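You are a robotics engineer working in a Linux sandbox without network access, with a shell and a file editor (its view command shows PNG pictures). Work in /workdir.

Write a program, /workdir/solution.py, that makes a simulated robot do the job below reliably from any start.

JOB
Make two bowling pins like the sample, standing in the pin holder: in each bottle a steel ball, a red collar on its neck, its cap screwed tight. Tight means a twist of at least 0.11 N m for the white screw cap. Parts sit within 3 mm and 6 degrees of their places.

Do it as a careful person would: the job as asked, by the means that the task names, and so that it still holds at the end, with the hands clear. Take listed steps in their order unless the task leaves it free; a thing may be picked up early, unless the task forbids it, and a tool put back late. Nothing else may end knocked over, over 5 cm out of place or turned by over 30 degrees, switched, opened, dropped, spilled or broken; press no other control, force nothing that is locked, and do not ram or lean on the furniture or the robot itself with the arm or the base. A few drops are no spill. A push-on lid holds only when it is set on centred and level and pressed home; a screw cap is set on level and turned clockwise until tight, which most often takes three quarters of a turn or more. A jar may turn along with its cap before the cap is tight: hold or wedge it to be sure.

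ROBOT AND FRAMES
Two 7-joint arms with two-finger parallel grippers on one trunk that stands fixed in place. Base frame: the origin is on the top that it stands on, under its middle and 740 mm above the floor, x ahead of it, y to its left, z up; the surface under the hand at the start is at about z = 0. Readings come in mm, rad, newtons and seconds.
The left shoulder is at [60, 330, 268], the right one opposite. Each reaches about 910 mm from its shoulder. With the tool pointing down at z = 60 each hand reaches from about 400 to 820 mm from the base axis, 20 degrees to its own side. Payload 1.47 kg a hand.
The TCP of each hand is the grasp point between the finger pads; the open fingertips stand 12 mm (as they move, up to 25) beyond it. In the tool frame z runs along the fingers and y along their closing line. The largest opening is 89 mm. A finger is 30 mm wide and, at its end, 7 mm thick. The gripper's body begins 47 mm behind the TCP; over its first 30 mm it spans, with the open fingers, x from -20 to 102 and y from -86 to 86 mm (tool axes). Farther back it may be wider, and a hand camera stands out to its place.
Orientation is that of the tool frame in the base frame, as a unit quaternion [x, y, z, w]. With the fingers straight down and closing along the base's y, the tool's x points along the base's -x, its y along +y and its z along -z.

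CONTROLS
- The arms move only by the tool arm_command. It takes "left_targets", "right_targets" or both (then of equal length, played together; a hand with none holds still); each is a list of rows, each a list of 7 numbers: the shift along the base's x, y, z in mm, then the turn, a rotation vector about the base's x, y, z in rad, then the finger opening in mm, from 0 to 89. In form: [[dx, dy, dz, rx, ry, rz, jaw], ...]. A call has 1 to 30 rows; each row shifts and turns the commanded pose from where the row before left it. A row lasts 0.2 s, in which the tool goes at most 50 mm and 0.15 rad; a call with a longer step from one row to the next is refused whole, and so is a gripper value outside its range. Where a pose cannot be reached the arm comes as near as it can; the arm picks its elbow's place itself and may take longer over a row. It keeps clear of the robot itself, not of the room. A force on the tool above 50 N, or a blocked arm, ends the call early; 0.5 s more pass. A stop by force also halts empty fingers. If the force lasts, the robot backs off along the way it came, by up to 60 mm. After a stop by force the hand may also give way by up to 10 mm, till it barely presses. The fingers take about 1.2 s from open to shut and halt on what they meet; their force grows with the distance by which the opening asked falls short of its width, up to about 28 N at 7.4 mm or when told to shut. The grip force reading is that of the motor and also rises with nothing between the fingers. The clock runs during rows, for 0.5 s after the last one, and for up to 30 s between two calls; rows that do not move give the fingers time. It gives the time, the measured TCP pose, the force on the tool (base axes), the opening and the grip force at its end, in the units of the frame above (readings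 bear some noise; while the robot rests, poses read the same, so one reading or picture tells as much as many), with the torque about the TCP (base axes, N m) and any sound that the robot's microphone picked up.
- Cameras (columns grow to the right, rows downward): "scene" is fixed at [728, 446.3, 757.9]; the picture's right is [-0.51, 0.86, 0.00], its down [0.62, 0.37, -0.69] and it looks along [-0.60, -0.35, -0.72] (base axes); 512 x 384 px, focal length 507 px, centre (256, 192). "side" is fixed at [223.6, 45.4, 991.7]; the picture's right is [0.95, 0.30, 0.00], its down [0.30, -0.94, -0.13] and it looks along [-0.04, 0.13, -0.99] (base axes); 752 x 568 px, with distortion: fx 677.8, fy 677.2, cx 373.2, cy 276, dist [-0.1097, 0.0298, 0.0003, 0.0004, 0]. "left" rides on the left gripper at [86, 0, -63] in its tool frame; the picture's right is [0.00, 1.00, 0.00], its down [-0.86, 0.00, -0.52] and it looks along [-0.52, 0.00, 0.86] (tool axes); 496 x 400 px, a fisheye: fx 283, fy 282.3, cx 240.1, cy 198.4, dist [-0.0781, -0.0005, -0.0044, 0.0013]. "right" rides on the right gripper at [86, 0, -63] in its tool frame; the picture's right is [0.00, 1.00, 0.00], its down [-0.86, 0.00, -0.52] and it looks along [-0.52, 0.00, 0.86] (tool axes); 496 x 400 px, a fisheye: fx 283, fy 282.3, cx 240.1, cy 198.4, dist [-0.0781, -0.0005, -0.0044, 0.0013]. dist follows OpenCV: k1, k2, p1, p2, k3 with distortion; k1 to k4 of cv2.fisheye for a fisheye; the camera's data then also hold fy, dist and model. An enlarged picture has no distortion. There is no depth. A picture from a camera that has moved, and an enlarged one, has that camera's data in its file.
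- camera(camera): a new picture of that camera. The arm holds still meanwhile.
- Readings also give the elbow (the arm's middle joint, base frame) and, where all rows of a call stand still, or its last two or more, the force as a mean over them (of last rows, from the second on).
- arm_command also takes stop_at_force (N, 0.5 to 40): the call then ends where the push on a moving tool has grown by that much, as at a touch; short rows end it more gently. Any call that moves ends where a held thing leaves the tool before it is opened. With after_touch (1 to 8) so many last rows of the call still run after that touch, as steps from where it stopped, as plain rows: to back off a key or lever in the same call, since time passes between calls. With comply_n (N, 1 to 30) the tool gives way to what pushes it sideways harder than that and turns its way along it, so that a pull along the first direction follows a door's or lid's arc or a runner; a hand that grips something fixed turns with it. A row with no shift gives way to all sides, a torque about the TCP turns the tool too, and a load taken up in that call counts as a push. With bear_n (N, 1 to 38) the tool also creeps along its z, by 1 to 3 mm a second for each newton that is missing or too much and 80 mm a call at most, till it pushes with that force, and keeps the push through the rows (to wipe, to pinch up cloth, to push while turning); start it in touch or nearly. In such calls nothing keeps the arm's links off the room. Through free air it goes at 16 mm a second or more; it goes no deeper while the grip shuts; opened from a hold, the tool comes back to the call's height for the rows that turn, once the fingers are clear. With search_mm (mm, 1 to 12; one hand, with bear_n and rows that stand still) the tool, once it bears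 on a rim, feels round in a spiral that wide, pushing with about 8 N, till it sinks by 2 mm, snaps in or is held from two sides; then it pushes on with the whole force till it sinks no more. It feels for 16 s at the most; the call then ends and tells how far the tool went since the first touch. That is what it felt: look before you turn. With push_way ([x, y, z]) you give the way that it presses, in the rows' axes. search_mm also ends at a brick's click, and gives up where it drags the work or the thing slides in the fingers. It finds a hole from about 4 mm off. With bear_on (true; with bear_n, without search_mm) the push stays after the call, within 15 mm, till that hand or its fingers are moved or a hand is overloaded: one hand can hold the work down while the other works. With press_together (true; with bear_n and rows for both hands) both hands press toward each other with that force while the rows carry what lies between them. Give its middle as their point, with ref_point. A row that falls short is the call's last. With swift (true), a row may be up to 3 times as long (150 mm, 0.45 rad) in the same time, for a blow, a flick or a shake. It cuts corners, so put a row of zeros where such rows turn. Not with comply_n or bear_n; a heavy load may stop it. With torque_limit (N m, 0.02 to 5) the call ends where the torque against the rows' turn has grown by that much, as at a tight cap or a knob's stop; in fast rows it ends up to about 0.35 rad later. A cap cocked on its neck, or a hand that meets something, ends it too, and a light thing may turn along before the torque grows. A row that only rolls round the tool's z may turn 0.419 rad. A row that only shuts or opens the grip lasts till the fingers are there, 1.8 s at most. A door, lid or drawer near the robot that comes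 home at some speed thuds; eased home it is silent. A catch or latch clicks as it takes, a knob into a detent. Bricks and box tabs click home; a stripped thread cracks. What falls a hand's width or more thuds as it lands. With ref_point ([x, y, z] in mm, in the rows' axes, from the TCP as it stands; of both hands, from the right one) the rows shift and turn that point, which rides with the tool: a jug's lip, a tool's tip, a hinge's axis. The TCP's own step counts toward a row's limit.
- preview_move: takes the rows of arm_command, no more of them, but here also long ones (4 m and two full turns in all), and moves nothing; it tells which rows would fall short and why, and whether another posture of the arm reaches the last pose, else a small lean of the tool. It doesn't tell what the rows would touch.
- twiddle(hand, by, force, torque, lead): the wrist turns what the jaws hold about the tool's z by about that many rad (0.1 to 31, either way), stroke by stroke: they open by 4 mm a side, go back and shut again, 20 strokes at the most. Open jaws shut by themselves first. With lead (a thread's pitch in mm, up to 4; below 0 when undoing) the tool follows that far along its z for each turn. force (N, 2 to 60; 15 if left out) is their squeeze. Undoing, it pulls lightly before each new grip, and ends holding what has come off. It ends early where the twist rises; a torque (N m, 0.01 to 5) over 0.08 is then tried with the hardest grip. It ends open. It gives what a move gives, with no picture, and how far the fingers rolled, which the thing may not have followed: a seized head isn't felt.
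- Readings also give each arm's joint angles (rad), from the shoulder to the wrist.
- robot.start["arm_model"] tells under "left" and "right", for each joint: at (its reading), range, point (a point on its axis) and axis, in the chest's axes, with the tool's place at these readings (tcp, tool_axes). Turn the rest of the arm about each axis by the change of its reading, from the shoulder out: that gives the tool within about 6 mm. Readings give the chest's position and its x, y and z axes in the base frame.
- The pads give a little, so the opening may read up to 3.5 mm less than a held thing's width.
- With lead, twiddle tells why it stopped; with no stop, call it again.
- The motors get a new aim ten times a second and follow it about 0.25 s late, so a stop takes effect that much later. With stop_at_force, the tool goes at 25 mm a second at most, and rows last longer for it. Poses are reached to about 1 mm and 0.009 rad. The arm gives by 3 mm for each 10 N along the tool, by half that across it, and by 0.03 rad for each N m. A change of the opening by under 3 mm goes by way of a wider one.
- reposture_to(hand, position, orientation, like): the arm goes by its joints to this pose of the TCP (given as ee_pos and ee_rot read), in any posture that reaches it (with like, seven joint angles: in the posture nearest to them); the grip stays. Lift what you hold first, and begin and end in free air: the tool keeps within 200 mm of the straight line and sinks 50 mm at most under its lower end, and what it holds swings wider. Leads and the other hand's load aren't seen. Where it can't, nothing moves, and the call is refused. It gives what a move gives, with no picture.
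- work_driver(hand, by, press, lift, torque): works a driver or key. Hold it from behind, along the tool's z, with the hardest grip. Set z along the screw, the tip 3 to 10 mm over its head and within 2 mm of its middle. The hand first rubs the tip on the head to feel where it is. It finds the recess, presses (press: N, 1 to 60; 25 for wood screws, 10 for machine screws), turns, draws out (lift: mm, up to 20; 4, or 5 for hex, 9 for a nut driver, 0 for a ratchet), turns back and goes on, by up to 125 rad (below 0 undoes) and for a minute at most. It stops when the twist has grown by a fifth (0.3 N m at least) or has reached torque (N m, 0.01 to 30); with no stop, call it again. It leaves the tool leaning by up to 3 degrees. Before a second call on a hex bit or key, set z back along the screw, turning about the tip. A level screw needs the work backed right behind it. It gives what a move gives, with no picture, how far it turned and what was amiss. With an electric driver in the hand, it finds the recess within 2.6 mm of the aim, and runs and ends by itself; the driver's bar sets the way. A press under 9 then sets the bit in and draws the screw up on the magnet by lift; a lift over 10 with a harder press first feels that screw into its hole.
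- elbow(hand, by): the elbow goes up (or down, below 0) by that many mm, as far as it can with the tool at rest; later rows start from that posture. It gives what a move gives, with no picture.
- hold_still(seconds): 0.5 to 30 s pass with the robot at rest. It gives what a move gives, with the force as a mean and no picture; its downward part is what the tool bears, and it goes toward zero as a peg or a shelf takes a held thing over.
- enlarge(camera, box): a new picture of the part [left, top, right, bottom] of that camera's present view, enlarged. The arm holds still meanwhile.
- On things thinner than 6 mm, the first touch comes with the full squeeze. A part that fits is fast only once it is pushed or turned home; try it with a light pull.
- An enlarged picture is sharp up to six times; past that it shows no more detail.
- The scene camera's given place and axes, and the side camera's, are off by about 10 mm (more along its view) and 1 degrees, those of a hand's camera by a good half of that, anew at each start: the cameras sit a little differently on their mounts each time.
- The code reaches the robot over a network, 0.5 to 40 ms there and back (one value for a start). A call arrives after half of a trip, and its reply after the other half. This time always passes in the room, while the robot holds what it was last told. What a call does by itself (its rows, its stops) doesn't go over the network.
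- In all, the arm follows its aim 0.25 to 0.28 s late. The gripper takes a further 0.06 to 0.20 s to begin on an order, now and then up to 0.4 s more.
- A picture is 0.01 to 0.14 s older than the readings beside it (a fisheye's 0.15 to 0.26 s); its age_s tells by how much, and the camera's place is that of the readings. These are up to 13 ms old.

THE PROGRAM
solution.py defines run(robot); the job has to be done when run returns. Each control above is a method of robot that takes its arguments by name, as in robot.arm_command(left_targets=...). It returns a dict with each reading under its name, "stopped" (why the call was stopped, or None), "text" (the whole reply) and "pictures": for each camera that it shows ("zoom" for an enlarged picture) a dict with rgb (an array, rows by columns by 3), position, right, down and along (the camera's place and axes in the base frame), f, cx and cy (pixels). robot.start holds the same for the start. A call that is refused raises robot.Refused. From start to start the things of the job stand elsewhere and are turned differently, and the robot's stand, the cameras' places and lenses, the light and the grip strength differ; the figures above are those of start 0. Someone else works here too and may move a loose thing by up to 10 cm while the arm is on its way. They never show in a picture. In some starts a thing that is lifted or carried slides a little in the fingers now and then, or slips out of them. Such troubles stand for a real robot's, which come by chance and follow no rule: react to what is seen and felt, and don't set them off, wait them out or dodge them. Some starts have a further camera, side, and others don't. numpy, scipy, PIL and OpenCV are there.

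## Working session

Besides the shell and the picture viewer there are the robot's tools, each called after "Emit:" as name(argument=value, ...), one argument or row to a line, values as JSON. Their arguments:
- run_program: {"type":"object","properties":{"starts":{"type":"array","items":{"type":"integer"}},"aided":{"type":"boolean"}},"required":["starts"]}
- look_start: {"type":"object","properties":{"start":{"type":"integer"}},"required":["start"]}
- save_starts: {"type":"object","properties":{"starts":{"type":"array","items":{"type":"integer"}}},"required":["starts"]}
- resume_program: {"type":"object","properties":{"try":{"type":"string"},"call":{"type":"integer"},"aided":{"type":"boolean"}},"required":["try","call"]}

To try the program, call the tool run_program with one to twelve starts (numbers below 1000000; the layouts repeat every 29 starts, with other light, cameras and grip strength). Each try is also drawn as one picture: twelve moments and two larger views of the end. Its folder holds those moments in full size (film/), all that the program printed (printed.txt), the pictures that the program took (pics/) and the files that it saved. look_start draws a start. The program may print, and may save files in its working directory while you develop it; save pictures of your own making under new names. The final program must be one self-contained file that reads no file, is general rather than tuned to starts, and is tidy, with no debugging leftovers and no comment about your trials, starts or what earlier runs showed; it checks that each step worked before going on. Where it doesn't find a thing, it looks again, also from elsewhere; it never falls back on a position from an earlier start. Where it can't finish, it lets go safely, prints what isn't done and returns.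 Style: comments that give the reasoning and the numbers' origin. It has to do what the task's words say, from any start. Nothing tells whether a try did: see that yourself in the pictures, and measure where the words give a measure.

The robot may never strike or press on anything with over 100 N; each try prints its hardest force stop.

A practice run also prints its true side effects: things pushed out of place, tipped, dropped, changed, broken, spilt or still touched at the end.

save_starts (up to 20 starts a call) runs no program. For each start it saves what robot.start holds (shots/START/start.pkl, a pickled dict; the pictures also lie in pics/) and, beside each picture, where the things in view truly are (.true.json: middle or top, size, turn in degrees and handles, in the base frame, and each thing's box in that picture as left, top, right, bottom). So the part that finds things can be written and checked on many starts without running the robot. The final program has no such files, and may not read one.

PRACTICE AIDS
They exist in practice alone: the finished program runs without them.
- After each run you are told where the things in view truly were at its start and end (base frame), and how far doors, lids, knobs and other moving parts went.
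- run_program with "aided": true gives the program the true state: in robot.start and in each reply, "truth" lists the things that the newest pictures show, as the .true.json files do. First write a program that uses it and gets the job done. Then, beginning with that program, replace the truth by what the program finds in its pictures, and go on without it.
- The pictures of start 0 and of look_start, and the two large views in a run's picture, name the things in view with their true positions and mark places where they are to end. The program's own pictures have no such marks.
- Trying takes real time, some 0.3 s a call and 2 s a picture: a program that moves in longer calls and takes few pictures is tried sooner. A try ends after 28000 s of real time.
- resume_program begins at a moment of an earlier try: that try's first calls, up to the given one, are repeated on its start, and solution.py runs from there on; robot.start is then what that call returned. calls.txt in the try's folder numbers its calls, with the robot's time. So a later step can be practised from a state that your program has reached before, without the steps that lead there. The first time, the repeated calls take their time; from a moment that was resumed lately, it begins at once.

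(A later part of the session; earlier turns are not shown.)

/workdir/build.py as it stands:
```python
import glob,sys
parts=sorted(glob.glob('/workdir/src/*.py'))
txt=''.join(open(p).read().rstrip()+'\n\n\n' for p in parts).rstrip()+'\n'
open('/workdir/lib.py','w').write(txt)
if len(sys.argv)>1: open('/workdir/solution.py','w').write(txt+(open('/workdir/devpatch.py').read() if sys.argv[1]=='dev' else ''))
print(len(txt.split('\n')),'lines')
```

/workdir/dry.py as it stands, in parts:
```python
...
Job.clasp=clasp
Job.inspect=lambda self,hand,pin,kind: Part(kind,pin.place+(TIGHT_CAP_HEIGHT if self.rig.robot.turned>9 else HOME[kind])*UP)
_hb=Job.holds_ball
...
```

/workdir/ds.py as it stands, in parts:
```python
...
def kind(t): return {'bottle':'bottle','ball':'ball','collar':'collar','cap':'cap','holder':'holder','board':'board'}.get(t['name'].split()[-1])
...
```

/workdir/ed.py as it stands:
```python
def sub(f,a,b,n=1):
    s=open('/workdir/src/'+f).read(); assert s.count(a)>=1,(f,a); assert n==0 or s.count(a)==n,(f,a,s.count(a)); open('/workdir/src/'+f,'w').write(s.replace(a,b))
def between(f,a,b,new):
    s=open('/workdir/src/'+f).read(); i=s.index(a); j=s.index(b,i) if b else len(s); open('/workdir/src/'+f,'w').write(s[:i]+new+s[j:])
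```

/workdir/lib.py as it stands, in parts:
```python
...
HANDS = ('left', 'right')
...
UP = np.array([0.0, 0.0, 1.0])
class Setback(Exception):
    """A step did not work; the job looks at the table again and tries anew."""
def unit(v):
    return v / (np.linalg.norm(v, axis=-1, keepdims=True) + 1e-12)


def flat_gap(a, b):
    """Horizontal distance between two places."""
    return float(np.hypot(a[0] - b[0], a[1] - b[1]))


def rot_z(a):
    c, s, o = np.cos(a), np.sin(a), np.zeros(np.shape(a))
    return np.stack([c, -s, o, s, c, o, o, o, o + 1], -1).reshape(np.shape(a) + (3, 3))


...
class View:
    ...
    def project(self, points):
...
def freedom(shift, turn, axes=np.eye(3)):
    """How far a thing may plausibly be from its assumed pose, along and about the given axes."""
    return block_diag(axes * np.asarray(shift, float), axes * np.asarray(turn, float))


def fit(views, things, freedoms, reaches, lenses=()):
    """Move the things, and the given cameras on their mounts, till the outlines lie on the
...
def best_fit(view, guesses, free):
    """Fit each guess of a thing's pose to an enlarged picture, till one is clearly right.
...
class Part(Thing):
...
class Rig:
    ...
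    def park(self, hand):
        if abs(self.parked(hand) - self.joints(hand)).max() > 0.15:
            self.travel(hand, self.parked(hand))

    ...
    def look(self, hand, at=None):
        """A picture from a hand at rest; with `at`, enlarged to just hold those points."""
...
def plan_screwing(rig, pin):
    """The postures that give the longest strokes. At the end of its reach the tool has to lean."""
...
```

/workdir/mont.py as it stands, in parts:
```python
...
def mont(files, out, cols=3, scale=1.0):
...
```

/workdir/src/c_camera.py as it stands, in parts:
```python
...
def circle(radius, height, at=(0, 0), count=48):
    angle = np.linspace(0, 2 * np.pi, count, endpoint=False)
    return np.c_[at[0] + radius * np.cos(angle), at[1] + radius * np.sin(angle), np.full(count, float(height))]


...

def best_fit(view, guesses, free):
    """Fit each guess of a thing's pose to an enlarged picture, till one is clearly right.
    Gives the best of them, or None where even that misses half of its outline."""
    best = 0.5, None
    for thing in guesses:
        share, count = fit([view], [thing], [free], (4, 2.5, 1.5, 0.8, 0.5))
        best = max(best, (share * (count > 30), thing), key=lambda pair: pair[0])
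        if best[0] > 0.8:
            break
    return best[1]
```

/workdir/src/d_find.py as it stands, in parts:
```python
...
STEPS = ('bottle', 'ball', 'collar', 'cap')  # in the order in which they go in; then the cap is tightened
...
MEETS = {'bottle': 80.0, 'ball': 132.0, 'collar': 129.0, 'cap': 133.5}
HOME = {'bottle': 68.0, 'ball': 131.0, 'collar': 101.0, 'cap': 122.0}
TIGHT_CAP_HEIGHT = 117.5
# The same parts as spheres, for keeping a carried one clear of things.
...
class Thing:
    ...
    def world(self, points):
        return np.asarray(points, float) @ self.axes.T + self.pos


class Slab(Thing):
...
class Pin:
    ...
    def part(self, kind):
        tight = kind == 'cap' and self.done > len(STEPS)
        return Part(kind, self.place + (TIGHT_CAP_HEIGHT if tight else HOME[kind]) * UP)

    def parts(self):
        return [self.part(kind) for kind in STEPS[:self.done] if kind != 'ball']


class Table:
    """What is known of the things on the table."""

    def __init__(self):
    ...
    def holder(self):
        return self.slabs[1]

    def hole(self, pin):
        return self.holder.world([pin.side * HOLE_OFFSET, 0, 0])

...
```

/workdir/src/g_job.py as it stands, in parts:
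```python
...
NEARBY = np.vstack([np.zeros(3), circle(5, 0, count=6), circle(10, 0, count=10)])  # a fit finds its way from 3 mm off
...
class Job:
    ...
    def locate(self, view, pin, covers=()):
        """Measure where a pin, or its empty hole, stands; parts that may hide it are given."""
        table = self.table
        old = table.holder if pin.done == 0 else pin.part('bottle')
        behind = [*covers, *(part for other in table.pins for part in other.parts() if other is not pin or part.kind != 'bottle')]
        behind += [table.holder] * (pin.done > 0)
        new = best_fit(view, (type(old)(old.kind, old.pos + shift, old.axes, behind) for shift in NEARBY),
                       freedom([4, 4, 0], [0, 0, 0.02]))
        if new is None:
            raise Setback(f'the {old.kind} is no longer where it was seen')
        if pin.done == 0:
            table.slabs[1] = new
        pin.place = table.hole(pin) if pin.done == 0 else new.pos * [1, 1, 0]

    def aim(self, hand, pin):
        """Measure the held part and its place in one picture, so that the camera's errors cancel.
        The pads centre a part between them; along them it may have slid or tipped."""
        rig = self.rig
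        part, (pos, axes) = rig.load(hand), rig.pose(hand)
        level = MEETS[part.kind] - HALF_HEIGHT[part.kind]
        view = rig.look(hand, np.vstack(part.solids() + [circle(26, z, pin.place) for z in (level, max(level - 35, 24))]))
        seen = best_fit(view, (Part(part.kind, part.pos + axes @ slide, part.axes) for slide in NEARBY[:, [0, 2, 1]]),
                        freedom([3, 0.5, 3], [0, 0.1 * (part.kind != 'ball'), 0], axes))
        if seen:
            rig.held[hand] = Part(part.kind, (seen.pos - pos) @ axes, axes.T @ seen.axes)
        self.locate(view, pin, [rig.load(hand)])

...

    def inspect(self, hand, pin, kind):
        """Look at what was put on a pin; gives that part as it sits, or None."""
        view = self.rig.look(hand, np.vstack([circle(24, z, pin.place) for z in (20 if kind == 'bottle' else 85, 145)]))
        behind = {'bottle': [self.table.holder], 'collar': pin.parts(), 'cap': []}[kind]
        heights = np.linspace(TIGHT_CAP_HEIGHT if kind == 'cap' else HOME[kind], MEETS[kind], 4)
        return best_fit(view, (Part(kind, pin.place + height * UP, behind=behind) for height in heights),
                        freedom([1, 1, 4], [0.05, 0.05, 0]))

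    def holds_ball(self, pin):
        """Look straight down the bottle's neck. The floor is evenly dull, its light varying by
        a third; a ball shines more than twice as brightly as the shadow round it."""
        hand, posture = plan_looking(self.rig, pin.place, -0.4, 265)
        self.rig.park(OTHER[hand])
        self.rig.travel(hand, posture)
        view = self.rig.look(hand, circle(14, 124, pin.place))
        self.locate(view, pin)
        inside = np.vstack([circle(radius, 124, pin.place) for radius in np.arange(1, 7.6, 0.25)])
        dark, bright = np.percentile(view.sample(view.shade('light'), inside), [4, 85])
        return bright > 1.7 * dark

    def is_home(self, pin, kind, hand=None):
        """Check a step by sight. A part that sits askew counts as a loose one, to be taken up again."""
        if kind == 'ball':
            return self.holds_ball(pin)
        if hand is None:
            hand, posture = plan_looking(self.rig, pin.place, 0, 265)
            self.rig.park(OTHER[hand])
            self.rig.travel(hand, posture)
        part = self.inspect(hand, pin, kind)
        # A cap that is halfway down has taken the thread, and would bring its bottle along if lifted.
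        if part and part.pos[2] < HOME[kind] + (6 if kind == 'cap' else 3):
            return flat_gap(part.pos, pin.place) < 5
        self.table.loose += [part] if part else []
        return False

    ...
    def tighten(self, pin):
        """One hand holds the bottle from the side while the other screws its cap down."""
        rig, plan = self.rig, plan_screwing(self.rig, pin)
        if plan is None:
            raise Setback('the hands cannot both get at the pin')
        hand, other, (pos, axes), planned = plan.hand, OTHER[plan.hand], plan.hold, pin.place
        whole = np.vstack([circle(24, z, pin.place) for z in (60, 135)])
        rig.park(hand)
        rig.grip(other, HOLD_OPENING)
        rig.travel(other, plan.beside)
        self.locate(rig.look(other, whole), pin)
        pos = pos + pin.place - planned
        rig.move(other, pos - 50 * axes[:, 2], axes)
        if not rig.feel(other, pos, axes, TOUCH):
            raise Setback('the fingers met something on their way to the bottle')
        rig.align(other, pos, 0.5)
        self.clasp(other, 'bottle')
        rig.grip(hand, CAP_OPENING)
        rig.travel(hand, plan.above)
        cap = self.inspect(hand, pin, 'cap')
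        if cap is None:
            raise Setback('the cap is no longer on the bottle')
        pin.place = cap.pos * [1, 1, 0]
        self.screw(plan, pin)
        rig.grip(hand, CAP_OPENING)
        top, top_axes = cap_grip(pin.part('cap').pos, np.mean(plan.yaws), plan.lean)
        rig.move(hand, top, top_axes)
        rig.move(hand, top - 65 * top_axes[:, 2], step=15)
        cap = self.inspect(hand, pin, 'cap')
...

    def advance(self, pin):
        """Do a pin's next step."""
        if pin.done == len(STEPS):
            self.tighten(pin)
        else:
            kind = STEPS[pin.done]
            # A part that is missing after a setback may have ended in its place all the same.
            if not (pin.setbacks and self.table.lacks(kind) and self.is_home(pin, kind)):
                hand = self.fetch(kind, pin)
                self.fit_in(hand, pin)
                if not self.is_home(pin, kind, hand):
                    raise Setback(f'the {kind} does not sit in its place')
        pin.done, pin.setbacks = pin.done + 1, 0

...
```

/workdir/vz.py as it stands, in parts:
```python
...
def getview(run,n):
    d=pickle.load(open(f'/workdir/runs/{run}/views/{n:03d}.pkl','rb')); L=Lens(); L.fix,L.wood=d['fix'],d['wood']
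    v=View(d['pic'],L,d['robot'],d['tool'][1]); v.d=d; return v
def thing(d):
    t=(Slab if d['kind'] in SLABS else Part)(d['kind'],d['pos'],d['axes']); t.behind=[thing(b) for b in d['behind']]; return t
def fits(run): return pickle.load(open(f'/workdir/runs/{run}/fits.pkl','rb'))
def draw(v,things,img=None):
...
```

```bash
cd /workdir; python3 vz.py 4 038_start86:20,37 038_start80:39; python3 - <<'EOF'
import sys; sys.path.insert(0,'/workdir')
from vz import *
v=getview('038_start86',20); print(v.d['hand'],v.tool if hasattr(v,'tool') else v.d['tool'][0],v.pos)
EOF
cat fake.py
```

```text
[(496, 496, 3), (496, 496, 3), (496, 496, 3)]
right [274.3 270.8 173.8] [222.7  272.46 258.91]
from ds import *; import json
def truth_of(s):
    T={}
    for f in glob.glob(f'/workdir/shots/{s}/**/*.true.json',recursive=True):
        d=json.load(open(f))
        for t in (d if isinstance(d,list) else d.get('things',[])): T[(t['name'],tuple(t['centre']))]=t
    return list(T.values())
DOMES=None
def world(s):
    global DOMES
    if DOMES is None:
        if not os.path.exists('/workdir/domes.pkl'):
            views,_,_=load('/workdir/runs/025_start8/survey.pkl'); t=Table(); t.slabs=list(calibrate(views)); t.find_parts(views); pickle.dump(t.domes-[*t.slabs[0].pos,0],open('/workdir/domes.pkl','wb'))
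        DOMES=pickle.load(open('/workdir/domes.pkl','rb'))
    T=truth_of(s); t=Table(); h=np.array([x for x in T if kind(x)=='holder'][0]['centre'])*[1,1,0]; b=h+[40,0,0]; A=rot_z(np.pi/2)
    t.slabs=[Slab('board',b,A),Slab('holder',h,A),Slab('strip',b+[0,125,0])]; t.sample=Part('bottle',b+[-60,-205,86]); t.domes=DOMES+[*b,0]
    for x in sorted(T,key=lambda x:kind(x)=='ball'):
        k=kind(x)
        if k not in PROFILES: continue
        p=Part(k,x['centre'])
        if k=='bottle' and x['tilt']>45: p.axes=tilted(np.radians(x['yaw']-90),np.pi/2)
        elif k!='ball' and x['tilt']:
            d=(p.pos-b)[:2]; az=(0 if d[0]>0 else np.pi) if abs(abs(d[0])-100)<abs(abs(d[1])-250) else np.sign(d[1])*np.pi/2
            p.axes=tilted(az,np.radians(x['tilt']))
        t.rest(p); t.loose.append(p)
    class R: start=pickle.load(open(f'/workdir/shots/{s}/start.pkl','rb'))
    return t,Rig(R,t)
```

View /workdir/v/m.png

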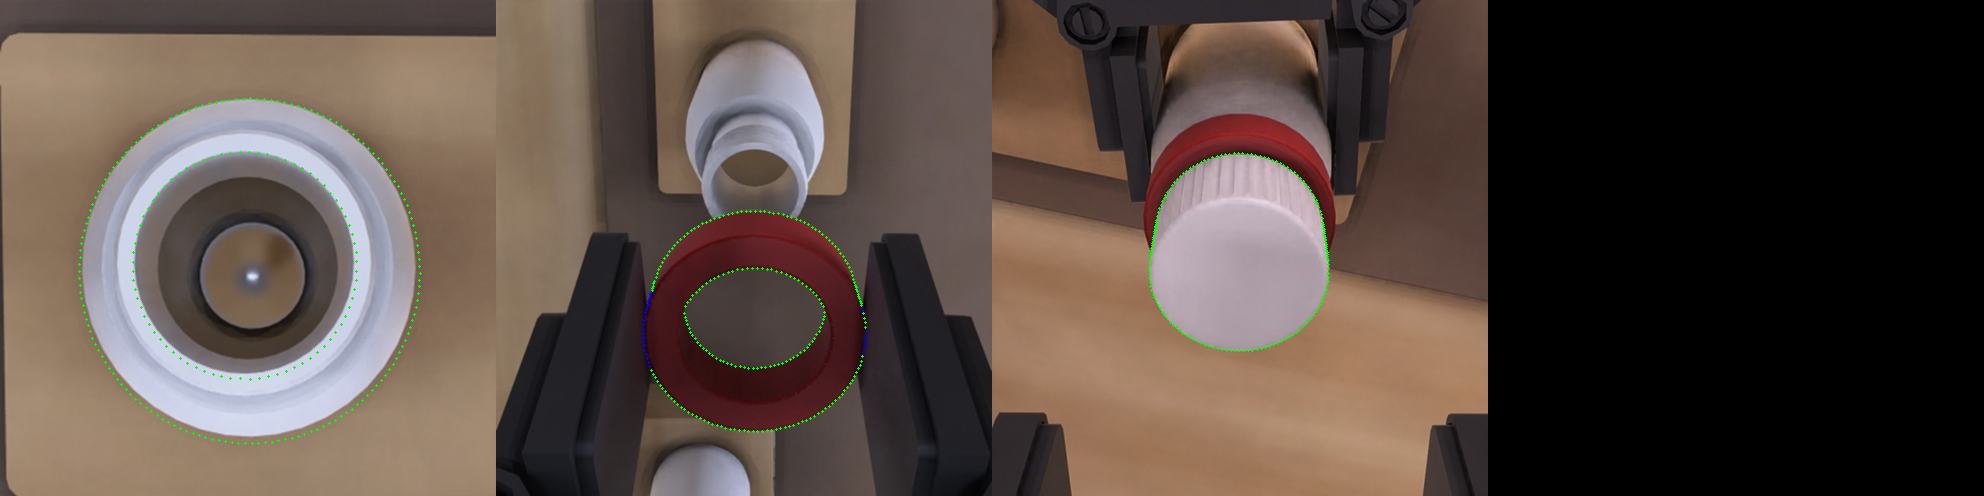

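```bash
cd /workdir; cat > t32.py <<'EOF'
# camera residual along its view, from zoom pictures of bottles/caps with z free
from vz import *
for run in sorted(r.split('/')[-1] for p in sys.argv[1:] for r in glob.glob('/workdir/runs/'+p+'*')):
    F=fits(run); out={h:[] for h in HANDS}; fx={}
    for n in sorted({f['n'] for f in F if f['who'].startswith(('locate<holds','locate<tighten','inspect'))}):
        f=max((f for f in F if f['n']==n),key=lambda f:f['result'][0]); v=getview(run,n); t=thing(f['after'])
        T=[x for x in v.d['truth'] or [] if kind(x)==t.kind]
        if not T or t.kind=='holder': continue
        T=min(T,key=lambda x:flat_gap(x['centre'],t.pos)); t.axes=np.eye(3)
        for _ in range(2): r=fit([v],[t],[freedom([6,6,6],[.05,.05,0])],(2.5,1.5,.8,.5))
        if r[0]>0.75: out[v.d['hand']].append((t.pos-T['centre'])@v.axes); fx[v.d['hand']]=v.lens.fix
    print(run,*['%s n%d %s sd %s fix %s %s'%(h[0],len(o),np.median(o,0).round(1),np.std(o,0).round(1),fx[h][:3].round(1),np.degrees(fx[h][3:]).round(1)) for h,o in out.items() if o],sep='\n     ')
EOF
python3 t32.py 038 036_start1 2>&1 | cut -c1-150
```

```text
036_start10
     l n11 [ 1.  -1.2  1.4] sd [0.8 0.7 0.3] fix [-5.6  5.4 12.9] [-0.2 -0.7  0.3]
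     r n5 [1.3 1.4 1. ] sd [0.6 0.5 0.3] fix [ 2.3  1.7 -7.9] [ 0.2 -0.3 -0.6]
036_start11
     l n8 [ 0.2 -0.1  0. ] sd [0.3 0.6 0.5] fix [  0.2   3.5 -10.6] [-0.2 -0.1  0.3]
     r n8 [ 1.4  1.  -0.9] sd [0.9 0.7 0.4] fix [ 0.4  0.8 -5.6] [-0.2  0.   0.3]
036_start13
     l n6 [0.5 0.1 1.1] sd [0.1 0.4 0.3] fix [-2.5  2.5  4.5] [ 0.2  0.4 -0.4]
     r n10 [1.4 0.6 1.6] sd [0.4 0.5 0.4] fix [ 3.1 -5.  -2.4] [ 0.5 -0.1  0.3]
036_start14
     l n9 [0.  0.2 0.7] sd [0.3 0.4 0.5] fix [-7.8  0.1  4.8] [-0.1 -0.3 -0.3]
     r n7 [ 1.9  0.6 -0.2] sd [0.7 0.5 0.3] fix [-4.   5.7  2.9] [-0.   0.2  0.1]
038_start74
     l n10 [1.6 0.6 0.6] sd [0.6 0.5 0.4] fix [-0.1  2.4 -9.5] [ 0.1  0.1 -0.7]
     r n6 [ 0.2 -0.1 -0.3] sd [0.4 0.3 0.3] fix [ 1.1 -2.4  6. ] [0.1 0.2 0.1]
038_start77
     l n5 [-0.2  0.4 -0.2] sd [0.5 0.5 0.3] fix [ 3.7  6.  -2.6] [0.  0.5 0.1]
     r n11 [1.9 0.7 1.2] sd [0.4 0.5 0.5] fix [0.8 7.  6.1] [-0.1 -0.1  0.2]
038_start79
     l n7 [ 0.9  0.4 -1.1] sd [0.7 0.5 0.5] fix [-1.4  5.   5.2] [0.1 0.2 0.5]
     r n9 [ 0.7  0.8 -0.4] sd [0.7 0.6 0.5] fix [-9.5  5.   5.5] [-0.5  0.2  0. ]
038_start80
     l n18 [ 1.9 -0.1  0.1] sd [0.6 0.7 0.5] fix [ 7.6  4.7 -3.3] [-0.5 -0.  -0.3]
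     r n14 [ 1.7  0.9 -1.9] sd [0.5 0.6 0.4] fix [ 0.4  1.4 -8.3] [ 0.1  0.1 -0.1]
038_start81
     l n5 [0.7 2.  1.5] sd [0.6 0.5 0.5] fix [ 6.3  3.  -7.1] [ 0.3 -0.7 -0.5]
     r n11 [1.5 1.  1.1] sd [0.9 0.6 0.2] fix [ 0.4  3.7 -1.4] [ 0.  -0.1 -0.2]
038_start82
     l n7 [0.2 0.2 1.5] sd [1.4 0.2 0.3] fix [ 7.6 11.7  0.9] [-0.1 -0.4 -0.4]
     r n9 [1.  0.3 1.2] sd [0.5 0.5 0.6] fix [0.5 0.7 2.1] [-0.  -0.5  0.1]
038_start85
     l n7 [ 0.8 -0.8 -0.1] sd [0.4 0.2 0.5] fix [ 0.7  2.4 -1.9] [ 0.4 -0.1 -0. ]
     r n9 [ 0.8  0.9 -0. ] sd [0.7 0.7 0.5] fix [-0.9  8.2 -1.2] [ 0.2 -0.4 -0.1]
038_start86
     l n7 [ 0.4 -1.3 -0.1] sd [0.6 0.5 0.6] fix [ 3.4  0.5 -7.9] [-0.5  0.2 -0.1]
     r n6 [0.6 0.7 2.5] sd [0.9 1.2 0.7] fix [-5.3  0.6  3.6] [ 0.2 -0.2 -0.1]
```

```bash
cd /workdir; cat > t33.py <<'EOF'
# relative error held part vs. bottle in aim views: z fixed / z free / z free and slid back
from vz import *
E={}
for run in sorted(r.split('/')[-1] for p in sys.argv[1:] for r in glob.glob('/workdir/runs/'+p+'*')):
    F=fits(run)
    for n in sorted({f['n'] for f in F if f['who'].startswith('locate<aim')}):
        g=lambda w:max((f for f in F if f['n']==n and f['who'].startswith(w)),key=lambda f:f['result'][0])
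        b,h=g('locate'),g('aim'); v=getview(run,n); t,held=thing(b['after']),thing(h['after'])
        if t.kind=='holder': continue
        tr=lambda p:np.array(min([x for x in v.d['truth'] if kind(x)==p.kind],key=lambda x:np.linalg.norm(x['centre']-p.pos))['centre'])
        try: true=tr(held)-tr(t)
        except ValueError: continue
        ax=rot_z(np.arctan2(-v.d['tool'][1][0,1],v.d['tool'][1][1,1]))
        p0=t.pos.copy(); r=fit([v],[t],[freedom([4,4,3],[0,0,0])],(2.5,1.5,.8,.5)); p1=t.pos.copy()
        p2=v.pos+(p1-v.pos)*(68-v.pos[2])/(p1[2]-v.pos[2])
        E.setdefault(held.kind,[]).append(np.r_[[((held.pos-p-true)@ax)[:2] for p in (p0,p1,p2)]].ravel().tolist()+[b['result'][0],r[0]])
for k,e in E.items():
    e=np.array(e); print(k,len(e),'\n mean',e.mean(0),'\n sd  ',e.std(0),'\n max ',abs(e).max(0),'min share',e[:,6:].min(0))
EOF
python3 t33.py 038 036
```

```text
ball 32 
 mean [-0.56  0.17 -0.6   0.18 -0.56  0.18  0.91  0.98] 
 sd   [1.45 0.38 1.38 0.37 1.41 0.37 0.09 0.03] 
 max  [6.75 1.02 6.75 1.03 6.74 1.03 1.   1.  ] min share [0.67 0.89]
collar 32 
 mean [0.14 0.05 0.22 0.05 0.19 0.05 0.95 0.99] 
 sd   [0.58 0.39 0.54 0.4  0.55 0.4  0.08 0.01] 
 max  [1.42 0.82 1.14 0.83 1.38 0.84 1.   1.  ] min share [0.77 0.95]
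cap 36 
 mean [0.56 0.16 0.55 0.15 0.56 0.15 0.93 0.97] 
 sd   [0.8  0.45 0.6  0.45 0.73 0.45 0.1  0.03] 
 max  [2.02 1.06 2.02 1.02 2.02 1.04 1.   1.  ] min share [0.64 0.9 ]
```

```bash
cd /workdir; grep -h "fit aim.* ball" runs/03[68]*/log.txt | awk '{print $7,$8,$9}' | cut -d/ -f1 | awk '{print $3}' | sort -n | tr '\n' ' '; echo; grep "fit aim.* ball 0\.[0-6]" runs/03[68]*/log.txt | cut -c6-180 | awk -F: '{c[$1]++; if(c[$1]<4)print}'
```

```text
                                                                                                                                                                                                                                               
036_start10/log.txt: 246  148 #99    fit aim<fit_in v21 ball 0.68/53 [270.9 204.2 162.2] moved [ 0.8  1.4 -1.6] tilt 0.1 ('true', [272.0, 204.0, 164.0], 2)
036_start10/log.txt: 246  148 #99    fit aim<fit_in v21 ball 0.40/60 [255.8 198.  180.1] moved [-10.2  -2.4  15. ] tilt 0.1 ('true', [272.0, 204.0, 164.0], 2)
036_start10/log.txt: 246  148 #99    fit aim<fit_in v21 ball 0.29/45 [259.5 199.5 173.6] moved [-7.6 -1.6 13.3] tilt 0.1 ('true', [272.0, 204.0, 164.0], 2)
036_start13/log.txt: 205  123 #80    fit aim<fit_in v17 ball 0.52/48 [224.9 171.1 170.5] moved [1.  0.2 5.2] tilt 0.1 ('true', [222.0, 168.0, 164.0], 9)
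036_start13/log.txt: 205  123 #80    fit aim<fit_in v17 ball 0.24/49 [218.8 165.6 152.7] moved [-4.5 -4.2 -7.8] tilt 0.1 ('true', [222.0, 168.0, 164.0], 9)
036_start13/log.txt: 261  160 #105    fit aim<fit_in v21 ball 0.65/48 [217.9 254.  163.3] moved [ 0.2  1.3 -0.1] tilt 0.0 ('true', [218.0, 252.0, 164.0], 12)
036_start14/log.txt: 241  146 #87    fit aim<fit_in v18 ball 0.45/53 [259.9 211.8 175.5] moved [-4.7 -3.  14.6] tilt 0.0 ('true', [267.0, 216.0, 165.0], 1)
036_start14/log.txt: 241  146 #87    fit aim<fit_in v18 ball 0.53/57 [278.3 223.  147.7] moved [  6.5   4.  -15.5] tilt 0.0 ('true', [267.0, 216.0, 165.0], 1)
036_start14/log.txt: 241  146 #87    fit aim<fit_in v18 ball 0.50/60 [255.1 211.2 193.1] moved [-15.7  -7.2  25.1] tilt 0.0 ('true', [267.0, 216.0, 165.0], 1)
036_start2/log.txt: 200  120 #76    fit aim<fit_in v17 ball 0.40/47 [264.7 119.5 166.7] moved [-0.1  2.   1.4] tilt 0.2 ('true', [270.0, 118.0, 164.0], 10)
036_start2/log.txt: 200  120 #76    fit aim<fit_in v17 ball 0.56/55 [267.  115.1 162.4] moved [ 0.9 -2.4  1.9] tilt 0.2 ('true', [270.0, 118.0, 164.0], 10)
036_start2/log.txt: 200  120 #76    fit aim<fit_in v17 ball 0.33/51 [268.5 117.1 162.1] moved [-2.4 -0.4  2.9] tilt 0.2 ('true', [270.0, 118.0, 164.0], 10)
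036_start9/log.txt: 212  130 #80    fit aim<fit_in v17 ball 0.18/39 [211.7 120.9 173.3] moved [-7.5  2.5  9.6] tilt 0.1 ('true', [219.0, 118.0, 164.0], 7)
036_start9/log.txt: 212  130 #80    fit aim<fit_in v17 ball 0.40/48 [215.5 120.2 164.5] moved [ 1.2  1.8 -0.5] tilt 0.1 ('true', [219.0, 118.0, 164.0], 7)
036_start9/log.txt: 212  130 #80    fit aim<fit_in v17 ball 0.24/51 [221.4 117.1 151.8] moved [ 5.8 -1.3 -8.3] tilt 0.1 ('true', [219.0, 118.0, 164.0], 7)
038_start74/log.txt: 247  138 #79    fit aim<fit_in v19 ball 0.67/54 [270.7 169.8 165.2] moved [0.4 1.6 1.1] tilt 0.3 ('true', [269.0, 168.0, 165.0], 16)
038_start74/log.txt: 247  138 #79    fit aim<fit_in v19 ball 0.42/81 [245.6 170.  186.4] moved [-19.8   1.8  22.3] tilt 0.3 ('true', [269.0, 168.0, 165.0], 16)
038_start74/log.txt: 247  138 #79    fit aim<fit_in v19 ball 0.38/58 [263.1 169.7 162.9] moved [-4.8  1.5  3.1] tilt 0.3 ('true', [269.0, 168.0, 165.0], 16)
038_start77/log.txt: 314  183 #110    fit aim<fit_in v23 ball 0.42/60 [219.8 258.7 163.5] moved [-2.1 -0.3 -1.8] tilt 0.4 ('true', [220.0, 255.0, 164.0], 8)
038_start77/log.txt: 314  183 #110    fit aim<fit_in v23 ball 0.30/64 [216.2 252.7 151. ] moved [-5.  -5.2 -9.5] tilt 0.4 ('true', [220.0, 255.0, 164.0], 8)
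038_start77/log.txt: 314  183 #110    fit aim<fit_in v23 ball 0.43/61 [213.2 243.6 147.8] moved [ -3.8  -7.1 -14.9] tilt 0.4 ('true', [220.0, 255.0, 164.0], 8)
038_start79/log.txt: 336  201 #116    fit aim<fit_in v24 ball 0.49/45 [272.4 205.  160.2] moved [ 1.9 -3.1 -4.8] tilt 0.2 ('true', [271.0, 205.0, 164.0], 12)
038_start79/log.txt: 336  201 #116    fit aim<fit_in v24 ball 0.49/47 [271.4 199.5 148.4] moved [  0.9  -7.3 -11.8] tilt 0.2 ('true', [271.0, 205.0, 164.0], 12)
038_start79/log.txt: 336  201 #116    fit aim<fit_in v24 ball 0.43/44 [273.9 213.  174.4] moved [ 3.4 11.  15.5] tilt 0.2 ('true', [271.0, 205.0, 164.0], 12)
038_start80/log.txt: 332  189 #106    fit aim<fit_in v23 ball 0.61/46 [272.3 306.8 164.3] moved [2.3 1.9 0.9] tilt 0.1 ('true', [270.0, 306.0, 164.0], 14)
038_start80/log.txt: 332  189 #106    fit aim<fit_in v23 ball 0.44/50 [271.8 305.4 157.5] moved [ 1.8 -4.3 -7.1] tilt 0.1 ('true', [270.0, 306.0, 164.0], 14)
038_start80/log.txt: 332  189 #106    fit aim<fit_in v23 ball 0.29/49 [271.3 301.3 150.6] moved [ 1.3 -7.1 -9.3] tilt 0.1 ('true', [270.0, 306.0, 164.0], 14)
038_start81/log.txt: 292  176 #112    fit aim<fit_in v23 ball 0.32/47 [276.8 211.8 176.1] moved [ 4.8  3.6 10.6] tilt 0.3 ('true', [269.0, 204.0, 164.0], 6)
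038_start81/log.txt: 292  176 #112    fit aim<fit_in v23 ball 0.43/47 [267.7 207.1 157.9] moved [-3.6 -0.  -2.8] tilt 0.3 ('true', [269.0, 204.0, 164.0], 6)
038_start81/log.txt: 292  176 #112    fit aim<fit_in v23 ball 0.31/49 [266.  199.6 159.3] moved [-1.1 -0.3 -3.6] tilt 0.3 ('true', [269.0, 204.0, 164.0], 6)
038_start85/log.txt: 337  194 #115    fit aim<fit_in v24 ball 0.50/46 [265.6 300.5 177. ] moved [-2.7 -2.8 13.3] tilt 0.0 ('true', [269.0, 305.0, 166.0], 0)
038_start85/log.txt: 338  194 #115    fit aim<fit_in v24 ball 0.32/41 [263.7 296.7 172.9] moved [-2.4 -2.8  6.7] tilt 0.0 ('true', [269.0, 305.0, 166.0], 0)
038_start85/log.txt: 338  194 #115    fit aim<fit_in v24 ball 0.52/48 [262.3 294.  174.5] moved [-3.8 -5.4 13.3] tilt 0.0 ('true', [269.0, 305.0, 166.0], 0)
038_start86/log.txt: 394  234 #133    fit aim<fit_in v34 ball 0.33/54 [218.8 353.  160.5] moved [-4.3  2.7 -1.8] tilt 0.4 ('true', [220.0, 352.0, 164.0], 12)
038_start86/log.txt: 394  234 #133    fit aim<fit_in v34 ball 0.28/83 [225.7 350.5 165. ] moved [ 5.8 -1.7  6.3] tilt 0.4 ('true', [220.0, 352.0, 164.0], 12)
038_start86/log.txt: 394  234 #133    fit aim<fit_in v34 ball 0.31/62 [208.2 361.  159.4] moved [-6.6  5.8 -5.5] tilt 0.4 ('true', [220.0, 352.0, 164.0], 12)
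```

```bash
cd /workdir; cat > t34.py <<'EOF'
from vz import *
ims=[]
for run in sorted(r.split('/')[-1] for p in sys.argv[1:] for r in glob.glob('/workdir/runs/'+p+'*')):
    F=fits(run)
    for n in sorted({f['n'] for f in F if f['who'].startswith('aim') and f['after']['kind']=='ball'}):
        L=[f for f in F if f['n']==n and f['who'].startswith('aim')]; h=max(L,key=lambda f:f['result'][0]); v=getview(run,n); ax=v.d['tool'][1]
        tr=np.array(min([x for x in v.d['truth'] if kind(x)=='ball'],key=lambda x:np.linalg.norm(x['centre']-L[0]['before']['pos']))['centre'])
        e=(h['after']['pos']-tr)@ax
        print(run[4:],n,'%.2f'%h['result'][0],'prior',((L[0]['before']['pos']-tr)@ax).round(1),'fit',e.round(1),'lean %.0f'%np.degrees(np.arccos(-ax[2,2])))
        if h['result'][0]<0.72: 
            c=v.project(tr.astype(float)); ims.append(cv2.getRectSubPix(draw(v,[thing(h['after'])]),(220,220),tuple(map(float,c))))
mont.mont(ims,'v/m.png',7)
EOF
python3 t34.py 038 036
```

```text
start10 17 0.89 prior [ 1.1  0.2 -1. ] fit [0.3 1.  0.5] lean 0
start10 21 0.70 prior [ 2.1 -0.1  0.8] fit [0.3 0.7 2. ] lean 15
start11 17 0.86 prior [-0.1 -0.6 -0.3] fit [ 1.2  3.  -2.4] lean 15
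start11 21 1.00 prior [-0.9 -0.2 -0.8] fit [ 1.3  0.  -1.3] lean 45
start13 17 0.84 prior [-1.3  0.2 -0.3] fit [ 0.6  1.1 -1.4] lean 15
start13 21 0.78 prior [0.  0.7 0.7] fit [ 2.1  1.3 10.1] lean 30
start14 18 0.77 prior [-1.   0.2  0.3] fit [-0.2 -0.1  0.2] lean 15
start14 22 0.91 prior [ 0.4  0.4 -0.3] fit [-0.1 -0.1 -0.7] lean 15
start2 17 0.77 prior [ 0.4 -0.5  0.1] fit [-2.4  0.6  2.4] lean 15
start2 21 0.69 prior [-0.4 -0.6  0.2] fit [-1.   0.9  1.6] lean 15
start4 18 0.95 prior [-1.3  0.3 -0. ] fit [-0.1  0.5 -2. ] lean 0
start4 22 0.94 prior [-0.4  0.3  0.8] fit [-0.1  1.6 -0.7] lean 15
start6 17 0.90 prior [-1.   0.3  0.2] fit [-0.4  1.1 -0.5] lean 15
start6 21 0.81 prior [-0.6 -0.6  0.3] fit [ 0.1  1.4 -1. ] lean 0
start9 17 0.71 prior [-0.2  0.4  0.2] fit [-1.1  1.6  1.3] lean 15
start9 21 0.82 prior [-0.6 -0.6  0.2] fit [ 0.6  1.1 -0.5] lean 0
start74 19 0.73 prior [-1.4  0.2  0.9] fit [-0.3  1.9 -1.5] lean 0
start74 23 0.65 prior [-1.8  0.4  0.1] fit [-1.2  2.3  1. ] lean 15
start77 19 0.82 prior [-0.4  0.2  0.6] fit [-1.1  1.5  0.3] lean nan
start77 23 0.81 prior [-0.4 -0.5 -0.1] fit [-0.7  1.4  0.5] lean 15
start79 20 0.88 prior [-0.4  0.1  0.1] fit [-0.4  0.5 -1.5] lean 0
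start79 24 0.80 prior [-1.8 -0.5 -0.2] fit [ 0.2  1.4 -0.9] lean 15
start80 19 0.98 prior [-0.6  0.7  0.1] fit [-1.   0.4  0.3] lean 30
start80 23 0.74 prior [-1.2  0.   0.3] fit [-0.2  2.2  0.7] lean 15
start81 19 0.88 prior [-0.5  0.7 -0.5] fit [ 0.3  0.4 -0.4] lean 0
start81 23 0.75 prior [ 0.3  0.5 -0.1] fit [ 1.9  1.5 -0.5] lean 15
start82 19 0.90 prior [-1.3 -0.4 -0.5] fit [-0.8 -0.4 -0.8] lean 0
start82 23 0.85 prior [-0.2  0.5  0.8] fit [-0.4  1.5 -0.3] lean 0
start85 20 0.93 prior [-0.2  0.7  0.4] fit [ 0.4  1.  -1.4] lean 0
start85 24 0.89 prior [ 0.5 -0.2  2.9] fit [0.7 0.6 0.1] lean 30
start86 19 0.82 prior [-0.4  0.9 -0.6] fit [-0.4  2.6  0.8] lean 0
start86 34 0.77 prior [-1.2 -0.1  0.8] fit [ 0.9  2.2 -0.9] lean 15/workdir/t34.py:9: RuntimeWarning: invalid value encountered in arccos
  print(run[4:],n,'%.2f'%h['result'][0],'prior',((L[0]['before']['pos']-tr)@ax).round(1),'fit',e.round(1),'lean %.0f'%np.degrees(np.arccos(-ax[2,2])))
```

View /workdir/v/m.png

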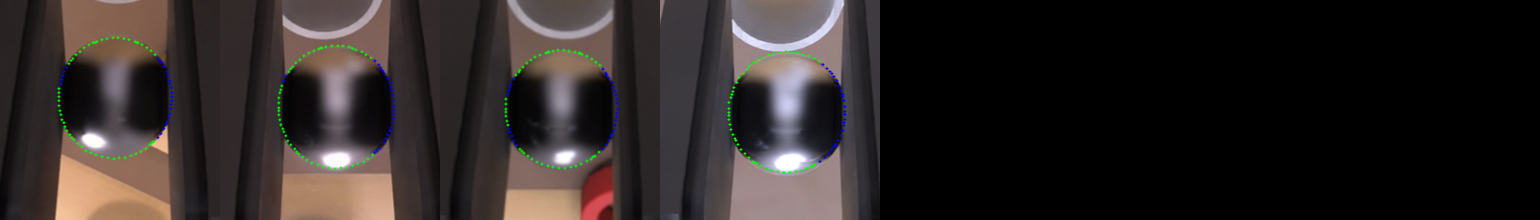

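```bash
cd /workdir; cat > t35.py <<'EOF'
from vz import *
E=[];S=[]
for run in sorted(r.split('/')[-1] for p in sys.argv[1:] for r in glob.glob('/workdir/runs/'+p+'*')):
    F=fits(run)
    for n in sorted({f['n'] for f in F if f['who'].startswith('aim') and f['after']['kind']=='ball'}):
        L=[f for f in F if f['n']==n and f['who'].startswith('aim')]; v=getview(run,n); ax=v.d['tool'][1]
        b=max((f for f in F if f['n']==n and f['who'].startswith('locate')),key=lambda f:f['result'][0]); t=thing(b['after']); p0=t.pos.copy()
        fit([v],[t],[freedom([4,4,3],[0,0,0])],(2.5,1.5,.8,.5))
        tr=lambda p:np.array(min([x for x in v.d['truth'] if kind(x)==p.kind],key=lambda x:np.linalg.norm(x['centre']-p.pos))['centre'])
        prior=thing(L[0]['before']); true=tr(prior)-tr(t); yaw_=rot_z(np.arctan2(-ax[0,1],ax[1,1]))
        A=max(L,key=lambda f:f['result'][0]-0.02*np.linalg.norm(f['after']['pos']-prior.pos))['after']['pos']
        ray=unit(prior.pos-v.pos); fr=np.c_[ax[:,1],np.cross(ray,ax[:,1]),ray]
        B=thing(L[0]['before']); rb=fit([v],[B],[freedom([0.5,3,0],[0,0,0],fr)],(4,2.5,1.5,.8,.5))
        C=thing(L[0]['before']); rc=fit([v],[C],[freedom([0.5,3,0.15],[0,0,0],fr)],(4,2.5,1.5,.8,.5))
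        E.append([((p-q-true)@yaw_)[:2] for p,q in ((prior.pos,t.pos),(A,t.pos),(B.pos,t.pos),(B.pos,p0),(C.pos,t.pos))]); S.append((rb[0],rc[0]))
E=np.array(E); print('prior, A, B, B zfixed, C\nmean',E.mean(0).ravel(),'\nsd',E.std(0).ravel(),'\nmax',abs(E).max(0).ravel()); print(np.sort(S,0)[:8].T)
EOF
python3 t35.py 038 036
```

```text
prior, A, B, B zfixed, C
mean [-0.03 -0.86 -0.39  0.21 -0.05  0.2  -0.    0.18 -0.06  0.2 ] 
sd [1.04 0.98 0.81 0.37 0.97 0.39 0.65 0.4  0.95 0.38] 
max [2.29 3.6  1.56 1.03 2.36 0.99 1.46 0.99 2.26 0.98]
[[0.57 0.58 0.63 0.67 0.69 0.69 0.7  0.71]
 [0.56 0.65 0.65 0.67 0.67 0.67 0.69 0.71]]
```

```bash
cd /workdir; cat > t36.py <<'EOF'
from vz import *
R={118:[],122:[]}
for run in sorted(r.split('/')[-1] for p in sys.argv[1:] for r in glob.glob('/workdir/runs/'+p+'*')):
    F=fits(run)
    for n in sorted({f['n'] for f in F if f['who'].startswith('locate<tighten')}):
        b=max((f for f in F if f['n']==n),key=lambda f:f['result'][0]); t=thing(b['before']); v=getview(run,n)
        t.pos=b['after']['pos'].copy(); r=fit([v],[t],[freedom([4,4,3],[0,0,0.02])],(4,2.5,1.5,.8,.5))
        try: z=min([x for x in v.d['truth'] if kind(x)=='cap'],key=lambda x:flat_gap(x['centre'],t.pos))['centre'][2]
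        except ValueError: continue
        c=best_fit(v,(Part('cap',t.pos+(h-68)*UP) for h in (117.5,122)),freedom([1,1,4],[.05,.05,0]))
        R[118 if z<120 else 122].append((c.pos[2]-t.pos[2]+68 if c else 0,c.pos[2] if c else 0,r[0],b['result'][0]))
for k,r in R.items(): r=np.array(r); print(k,len(r),r.mean(0),r.std(0),r.min(0),r.max(0))
EOF
python3 t36.py 038 036
```

```text
118 40 [118.09 117.98   0.96   0.94] [0.27 0.75 0.03 0.05] [117.68 116.72   0.87   0.79] [118.84 119.32   1.     0.99]
122 31 [122.75 122.36   0.96   0.93] [0.48 0.81 0.03 0.04] [121.4  121.31   0.9    0.81] [123.59 123.99   1.     0.99]
```

```bash
cd /workdir; cat > /tmp/e.py <<'EOF'
from ed import *
sub('c_camera.py','''



def best_fit''','''


def best_fit''')
between('c_camera.py','def best_fit',None,'''def best_fit(view, guesses, free):
    """Fit each guess of a thing's pose to an enlarged picture, till one is clearly right. A fit
    far from the first guess counts for less. Gives the best, or None where all are poor."""
    best, expected = (0.42, None), guesses[0].pos
    for thing in guesses:
        share, count = fit([view], [thing], [free], (4, 2.5, 1.5, 0.8, 0.5))
        merit = share * (count > 30) - 0.02 * min(10, np.linalg.norm(thing.pos - expected))
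        best = max(best, (merit, thing), key=lambda pair: pair[0])
        if best[0] > 0.74:
            break
    return best[1]
''')
sub('g_job.py','''        """Measure where a pin, or its empty hole, stands; parts that may hide it are given."""''',
'''        """Measure where a pin, or its empty hole, stands; parts that may hide it are given. Gives the
        height at which it shows: the cameras' places are only known to about 2 mm along their view."""''')
sub('g_job.py','''        new = best_fit(view, (type(old)(old.kind, old.pos + shift, old.axes, behind) for shift in NEARBY),
                       freedom([4, 4, 0], [0, 0, 0.02]))''','''        new = best_fit(view, [type(old)(old.kind, old.pos + shift, old.axes, behind) for shift in NEARBY],
                       freedom([4, 4, 3], [0, 0, 0.02]))''')
sub('g_job.py','''            table.slabs[1] = new
        pin.place = table.hole(pin) if pin.done == 0 else new.pos * [1, 1, 0]
''','''            table.slabs[1] = Slab(new.kind, new.pos * [1, 1, 0], new.axes)
        pin.place = table.hole(pin) if pin.done == 0 else new.pos * [1, 1, 0]
        return new.pos[2]
''')
sub('g_job.py','''best_fit(view, (Part(part.kind, part.pos + axes @ slide, part.axes) for slide in NEARBY[:, [0, 2, 1]]),''','''best_fit(view, [Part(part.kind, part.pos + axes @ slide, part.axes) for slide in NEARBY[:, [0, 2, 1]]],''')
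between('g_job.py','    def inspect(','    def holds_ball','''    def inspect(self, view, pin, kind):
        """Find what was put on a pin; gives that part as it sits, or None."""
        behind = {'bottle': [self.table.holder], 'collar': pin.parts(), 'cap': []}[kind]
        heights = [HOME[kind]] + [TIGHT_CAP_HEIGHT] * (kind == 'cap') + [*np.linspace(HOME[kind], MEETS[kind], 4)[1:]]
        return best_fit(view, [Part(kind, pin.place + height * UP, behind=behind) for height in heights],
                        freedom([1, 1, 4], [0.05, 0.05, 0]))

''')
sub('g_job.py','''        part = self.inspect(hand, pin, kind)
        # A cap that is halfway down has taken the thread, and would bring its bottle along if lifted.
        if part and part.pos[2] < HOME[kind] + (6 if kind == 'cap' else 3):''','''        part = self.inspect(self.rig.look(hand, pin.outline(20 if kind == 'bottle' else 85)), pin, kind)
        if part and part.pos[2] < HOME[kind] + 6.5:  # one that has missed its place is 11 mm higher or more''')
sub('d_find.py','''    def parts(self):
        return [self.part(kind) for kind in STEPS[:self.done] if kind != 'ball']
''','''    def parts(self):
        return [self.part(kind) for kind in STEPS[:self.done] if kind != 'ball']

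    def outline(self, low):
        """Points round the pin from that height up, for framing a picture."""
        return np.vstack([circle(24, height, self.place) for height in (low, 142)])
''')
sub('g_job.py','''        whole = np.vstack([circle(24, z, pin.place) for z in (60, 135)])
''','')
sub('g_job.py','''        self.locate(rig.look(other, whole), pin)
        pos = pos''','''        self.locate(rig.look(other, pin.outline(60)), pin)
        pos = pos''')
sub('g_job.py','''        cap = self.inspect(hand, pin, 'cap')
        if cap is None:''','''        cap = self.inspect(rig.look(hand, pin.outline(85)), pin, 'cap')
        if cap is None:''')
sub('g_job.py','''        cap = self.inspect(hand, pin, 'cap')
        rig.park(hand)''','''        rig.park(hand)''')
between('g_job.py','''        self.locate(rig.look(other, whole), pin)
        if cap is None or''','    def advance','''        # A cocked cap gets tight too, but stays up. Its height is taken against the bottle's, from the side.
        view = rig.look(other, pin.outline(60))
        error, cap = self.locate(view, pin) - HOME['bottle'], self.inspect(view, pin, 'cap')
        if cap is None or cap.pos[2] - error > (TIGHT_CAP_HEIGHT + HOME['cap']) / 2:
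            raise Setback('the cap is not screwed right down')

''')
sub('d_find.py','TIGHT_CAP_HEIGHT = 117.5','TIGHT_CAP_HEIGHT = 118.0')
EOF
PYTHONPATH=. python3 /tmp/e.py; python3 build.py; sed -i "s/Job.inspect=lambda self,hand,pin,kind/Job.inspect=lambda self,view,pin,kind/" dry.py
cat > t37.py <<'EOF'
from fake import *
for s,side in [tuple(map(int,a.split(':'))) for a in sys.argv[1:]]:
    t,rig=world(s); t.known=True; t.loose=[]; h=t.holder.pos.copy()
    for d in ((0,0),(-3,0),(-8,0),(0,8),(-6,6),(-12,12),(6,-6),(0,20)):
        t.holder.pos=h+[*d,0]
        for pin in t.pins: pin.place=t.hole(pin); pin.done=4
        t0=time.time(); p=plan_screwing(rig,t.pins[side>0])
        print(s,side,d,p and (p.hand,p.lean,np.round(p.yaws,1),p.above.round(1),'hold',p.hold[0].round(),p.hold[1][:,2].round(2),p.beside.round(1)),'%.1fs'%(time.time()-t0))
EOF
python3 t37.py 28:1 28:-1
```

```text
1776 lines
28 1 (0, 0) ('right', -0.25, array([4.1, 5.3]), array([ 1.3,  0.6, -0. ,  1.4,  0.1,  0.9, -0.3]), 'hold', array([226., 364.,  69.]), array([-0.49, -0.85, -0.22]), array([ 1.4, -0.9, -2.1,  2.2, -0.1,  1.7, -2.4])) 1.5s
28 1 (-3, 0) None 0.9s
28 1 (-8, 0) None 0.8s
28 1 (0, 8) ('right', -0.25, array([4.2, 5. ]), array([ 1.4,  0.6, -0.1,  1.3,  0.2,  1. , -0.2]), 'hold', array([229., 370.,  69.]), array([-0.69, -0.69, -0.22]), array([ 1.4, -1.2, -1.9,  2. , -0.3,  1.9, -2.2])) 1.3s
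28 1 (-6, 6) None 1.0s
28 1 (-12, 12) None 0.9s
28 1 (6, -6) ('right', -0.25, array([3.9, 5.1]), array([ 1.4,  0.6, -0. ,  1.4,  0. ,  0.9, -0.1]), 'hold', array([235., 356.,  69.]), array([-0.69, -0.69, -0.22]), array([ 1.5, -1.2, -1.9,  2.1, -0.3,  1.9, -2.2])) 1.8s
28 1 (0, 20) ('right', -0.25, array([4., 5.]), array([ 1.5,  0.7, -0.2,  1.3,  0.2,  1. , -0.1]), 'hold', array([229., 382.,  69.]), array([-0.69, -0.69, -0.22]), array([ 1.4, -1.2, -1.9,  2. , -0.3,  2. , -2.2])) 1.3s
28 -1 (0, 0) ('right', 0.0, array([1.8, 4. ]), array([ 1.3,  0.5,  0. ,  1.4, -0. ,  1.2,  1.5]), 'hold', array([232., 264.,  60.]), array([-0.94,  0.25, -0.22]), array([ 1.4,  1.6, -1.4,  1.8,  0.6,  2.4,  2. ])) 1.3s
28 -1 (-3, 0) ('right', 0.0, array([1.8, 4. ]), array([ 1.5,  0.5, -0.2,  1.4,  0.1,  1.2,  1.5]), 'hold', array([229., 264.,  60.]), array([-0.94,  0.25, -0.22]), array([ 1.4,  1.6, -1.4,  1.8,  0.6,  2.4,  2. ])) 1.5s
28 -1 (-8, 0) ('right', 0.0, array([2.3, 4.5]), array([ 1.2,  0.5,  0.2,  1.4, -0.1,  1.2,  1.1]), 'hold', array([224., 270.,  60.]), array([-0.94, -0.25, -0.22]), array([ 2. , -1.1, -2. ,  2.1, -0.3,  1.9, -2.3])) 1.3s
28 -1 (0, 8) ('right', 0.0, array([1.6, 3.8]), array([ 1.5,  0.6, -0.3,  1.3,  0.2,  1.3,  1.7]), 'hold', array([231., 269.,  60.]), array([-0.85,  0.49, -0.22]), array([ 1.6,  1.7, -1.4,  1.9,  0.5,  2.3,  1.9])) 1.2s
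28 -1 (-6, 6) ('right', 0.0, array([2.3, 4.5]), array([ 1.2,  0.6,  0.2,  1.4, -0.1,  1.2,  1.1]), 'hold', array([226., 276.,  60.]), array([-0.94, -0.25, -0.22]), array([ 1.9, -1.4, -1.9,  2. , -0.4,  2. , -2.1])) 1.3s
28 -1 (-12, 12) ('right', 0.0, array([2.3, 4.5]), array([ 1.4,  0.6, -0.1,  1.3,  0. ,  1.3,  1.1]), 'hold', array([220., 282.,  60.]), array([-0.94, -0.25, -0.22]), array([ 1.9, -1.4, -1.9,  2. , -0.4,  2. , -2.1])) 1.3s
28 -1 (6, -6) ('left', 0.0, array([1.7, 3.9]), array([ 1.1, -1.3, -0.5,  2.9, -0.5,  1.6,  0.6]), 'hold', array([238., 258.,  60.]), array([-0.94,  0.25, -0.22]), array([ 0.8,  1.3, -0. ,  0.8,  1.1,  1.9, -2.2])) 1.3s
28 -1 (0, 20) ('right', 0.0, array([2.3, 4.5]), array([ 1.2,  0.6,  0.2,  1.3, -0.1,  1.3,  1.1]), 'hold', array([232., 290.,  60.]), array([-0.94, -0.25, -0.22]), array([ 1.9, -1.4, -1.9,  2. , -0.4,  2. , -2.1])) 1.5s
```

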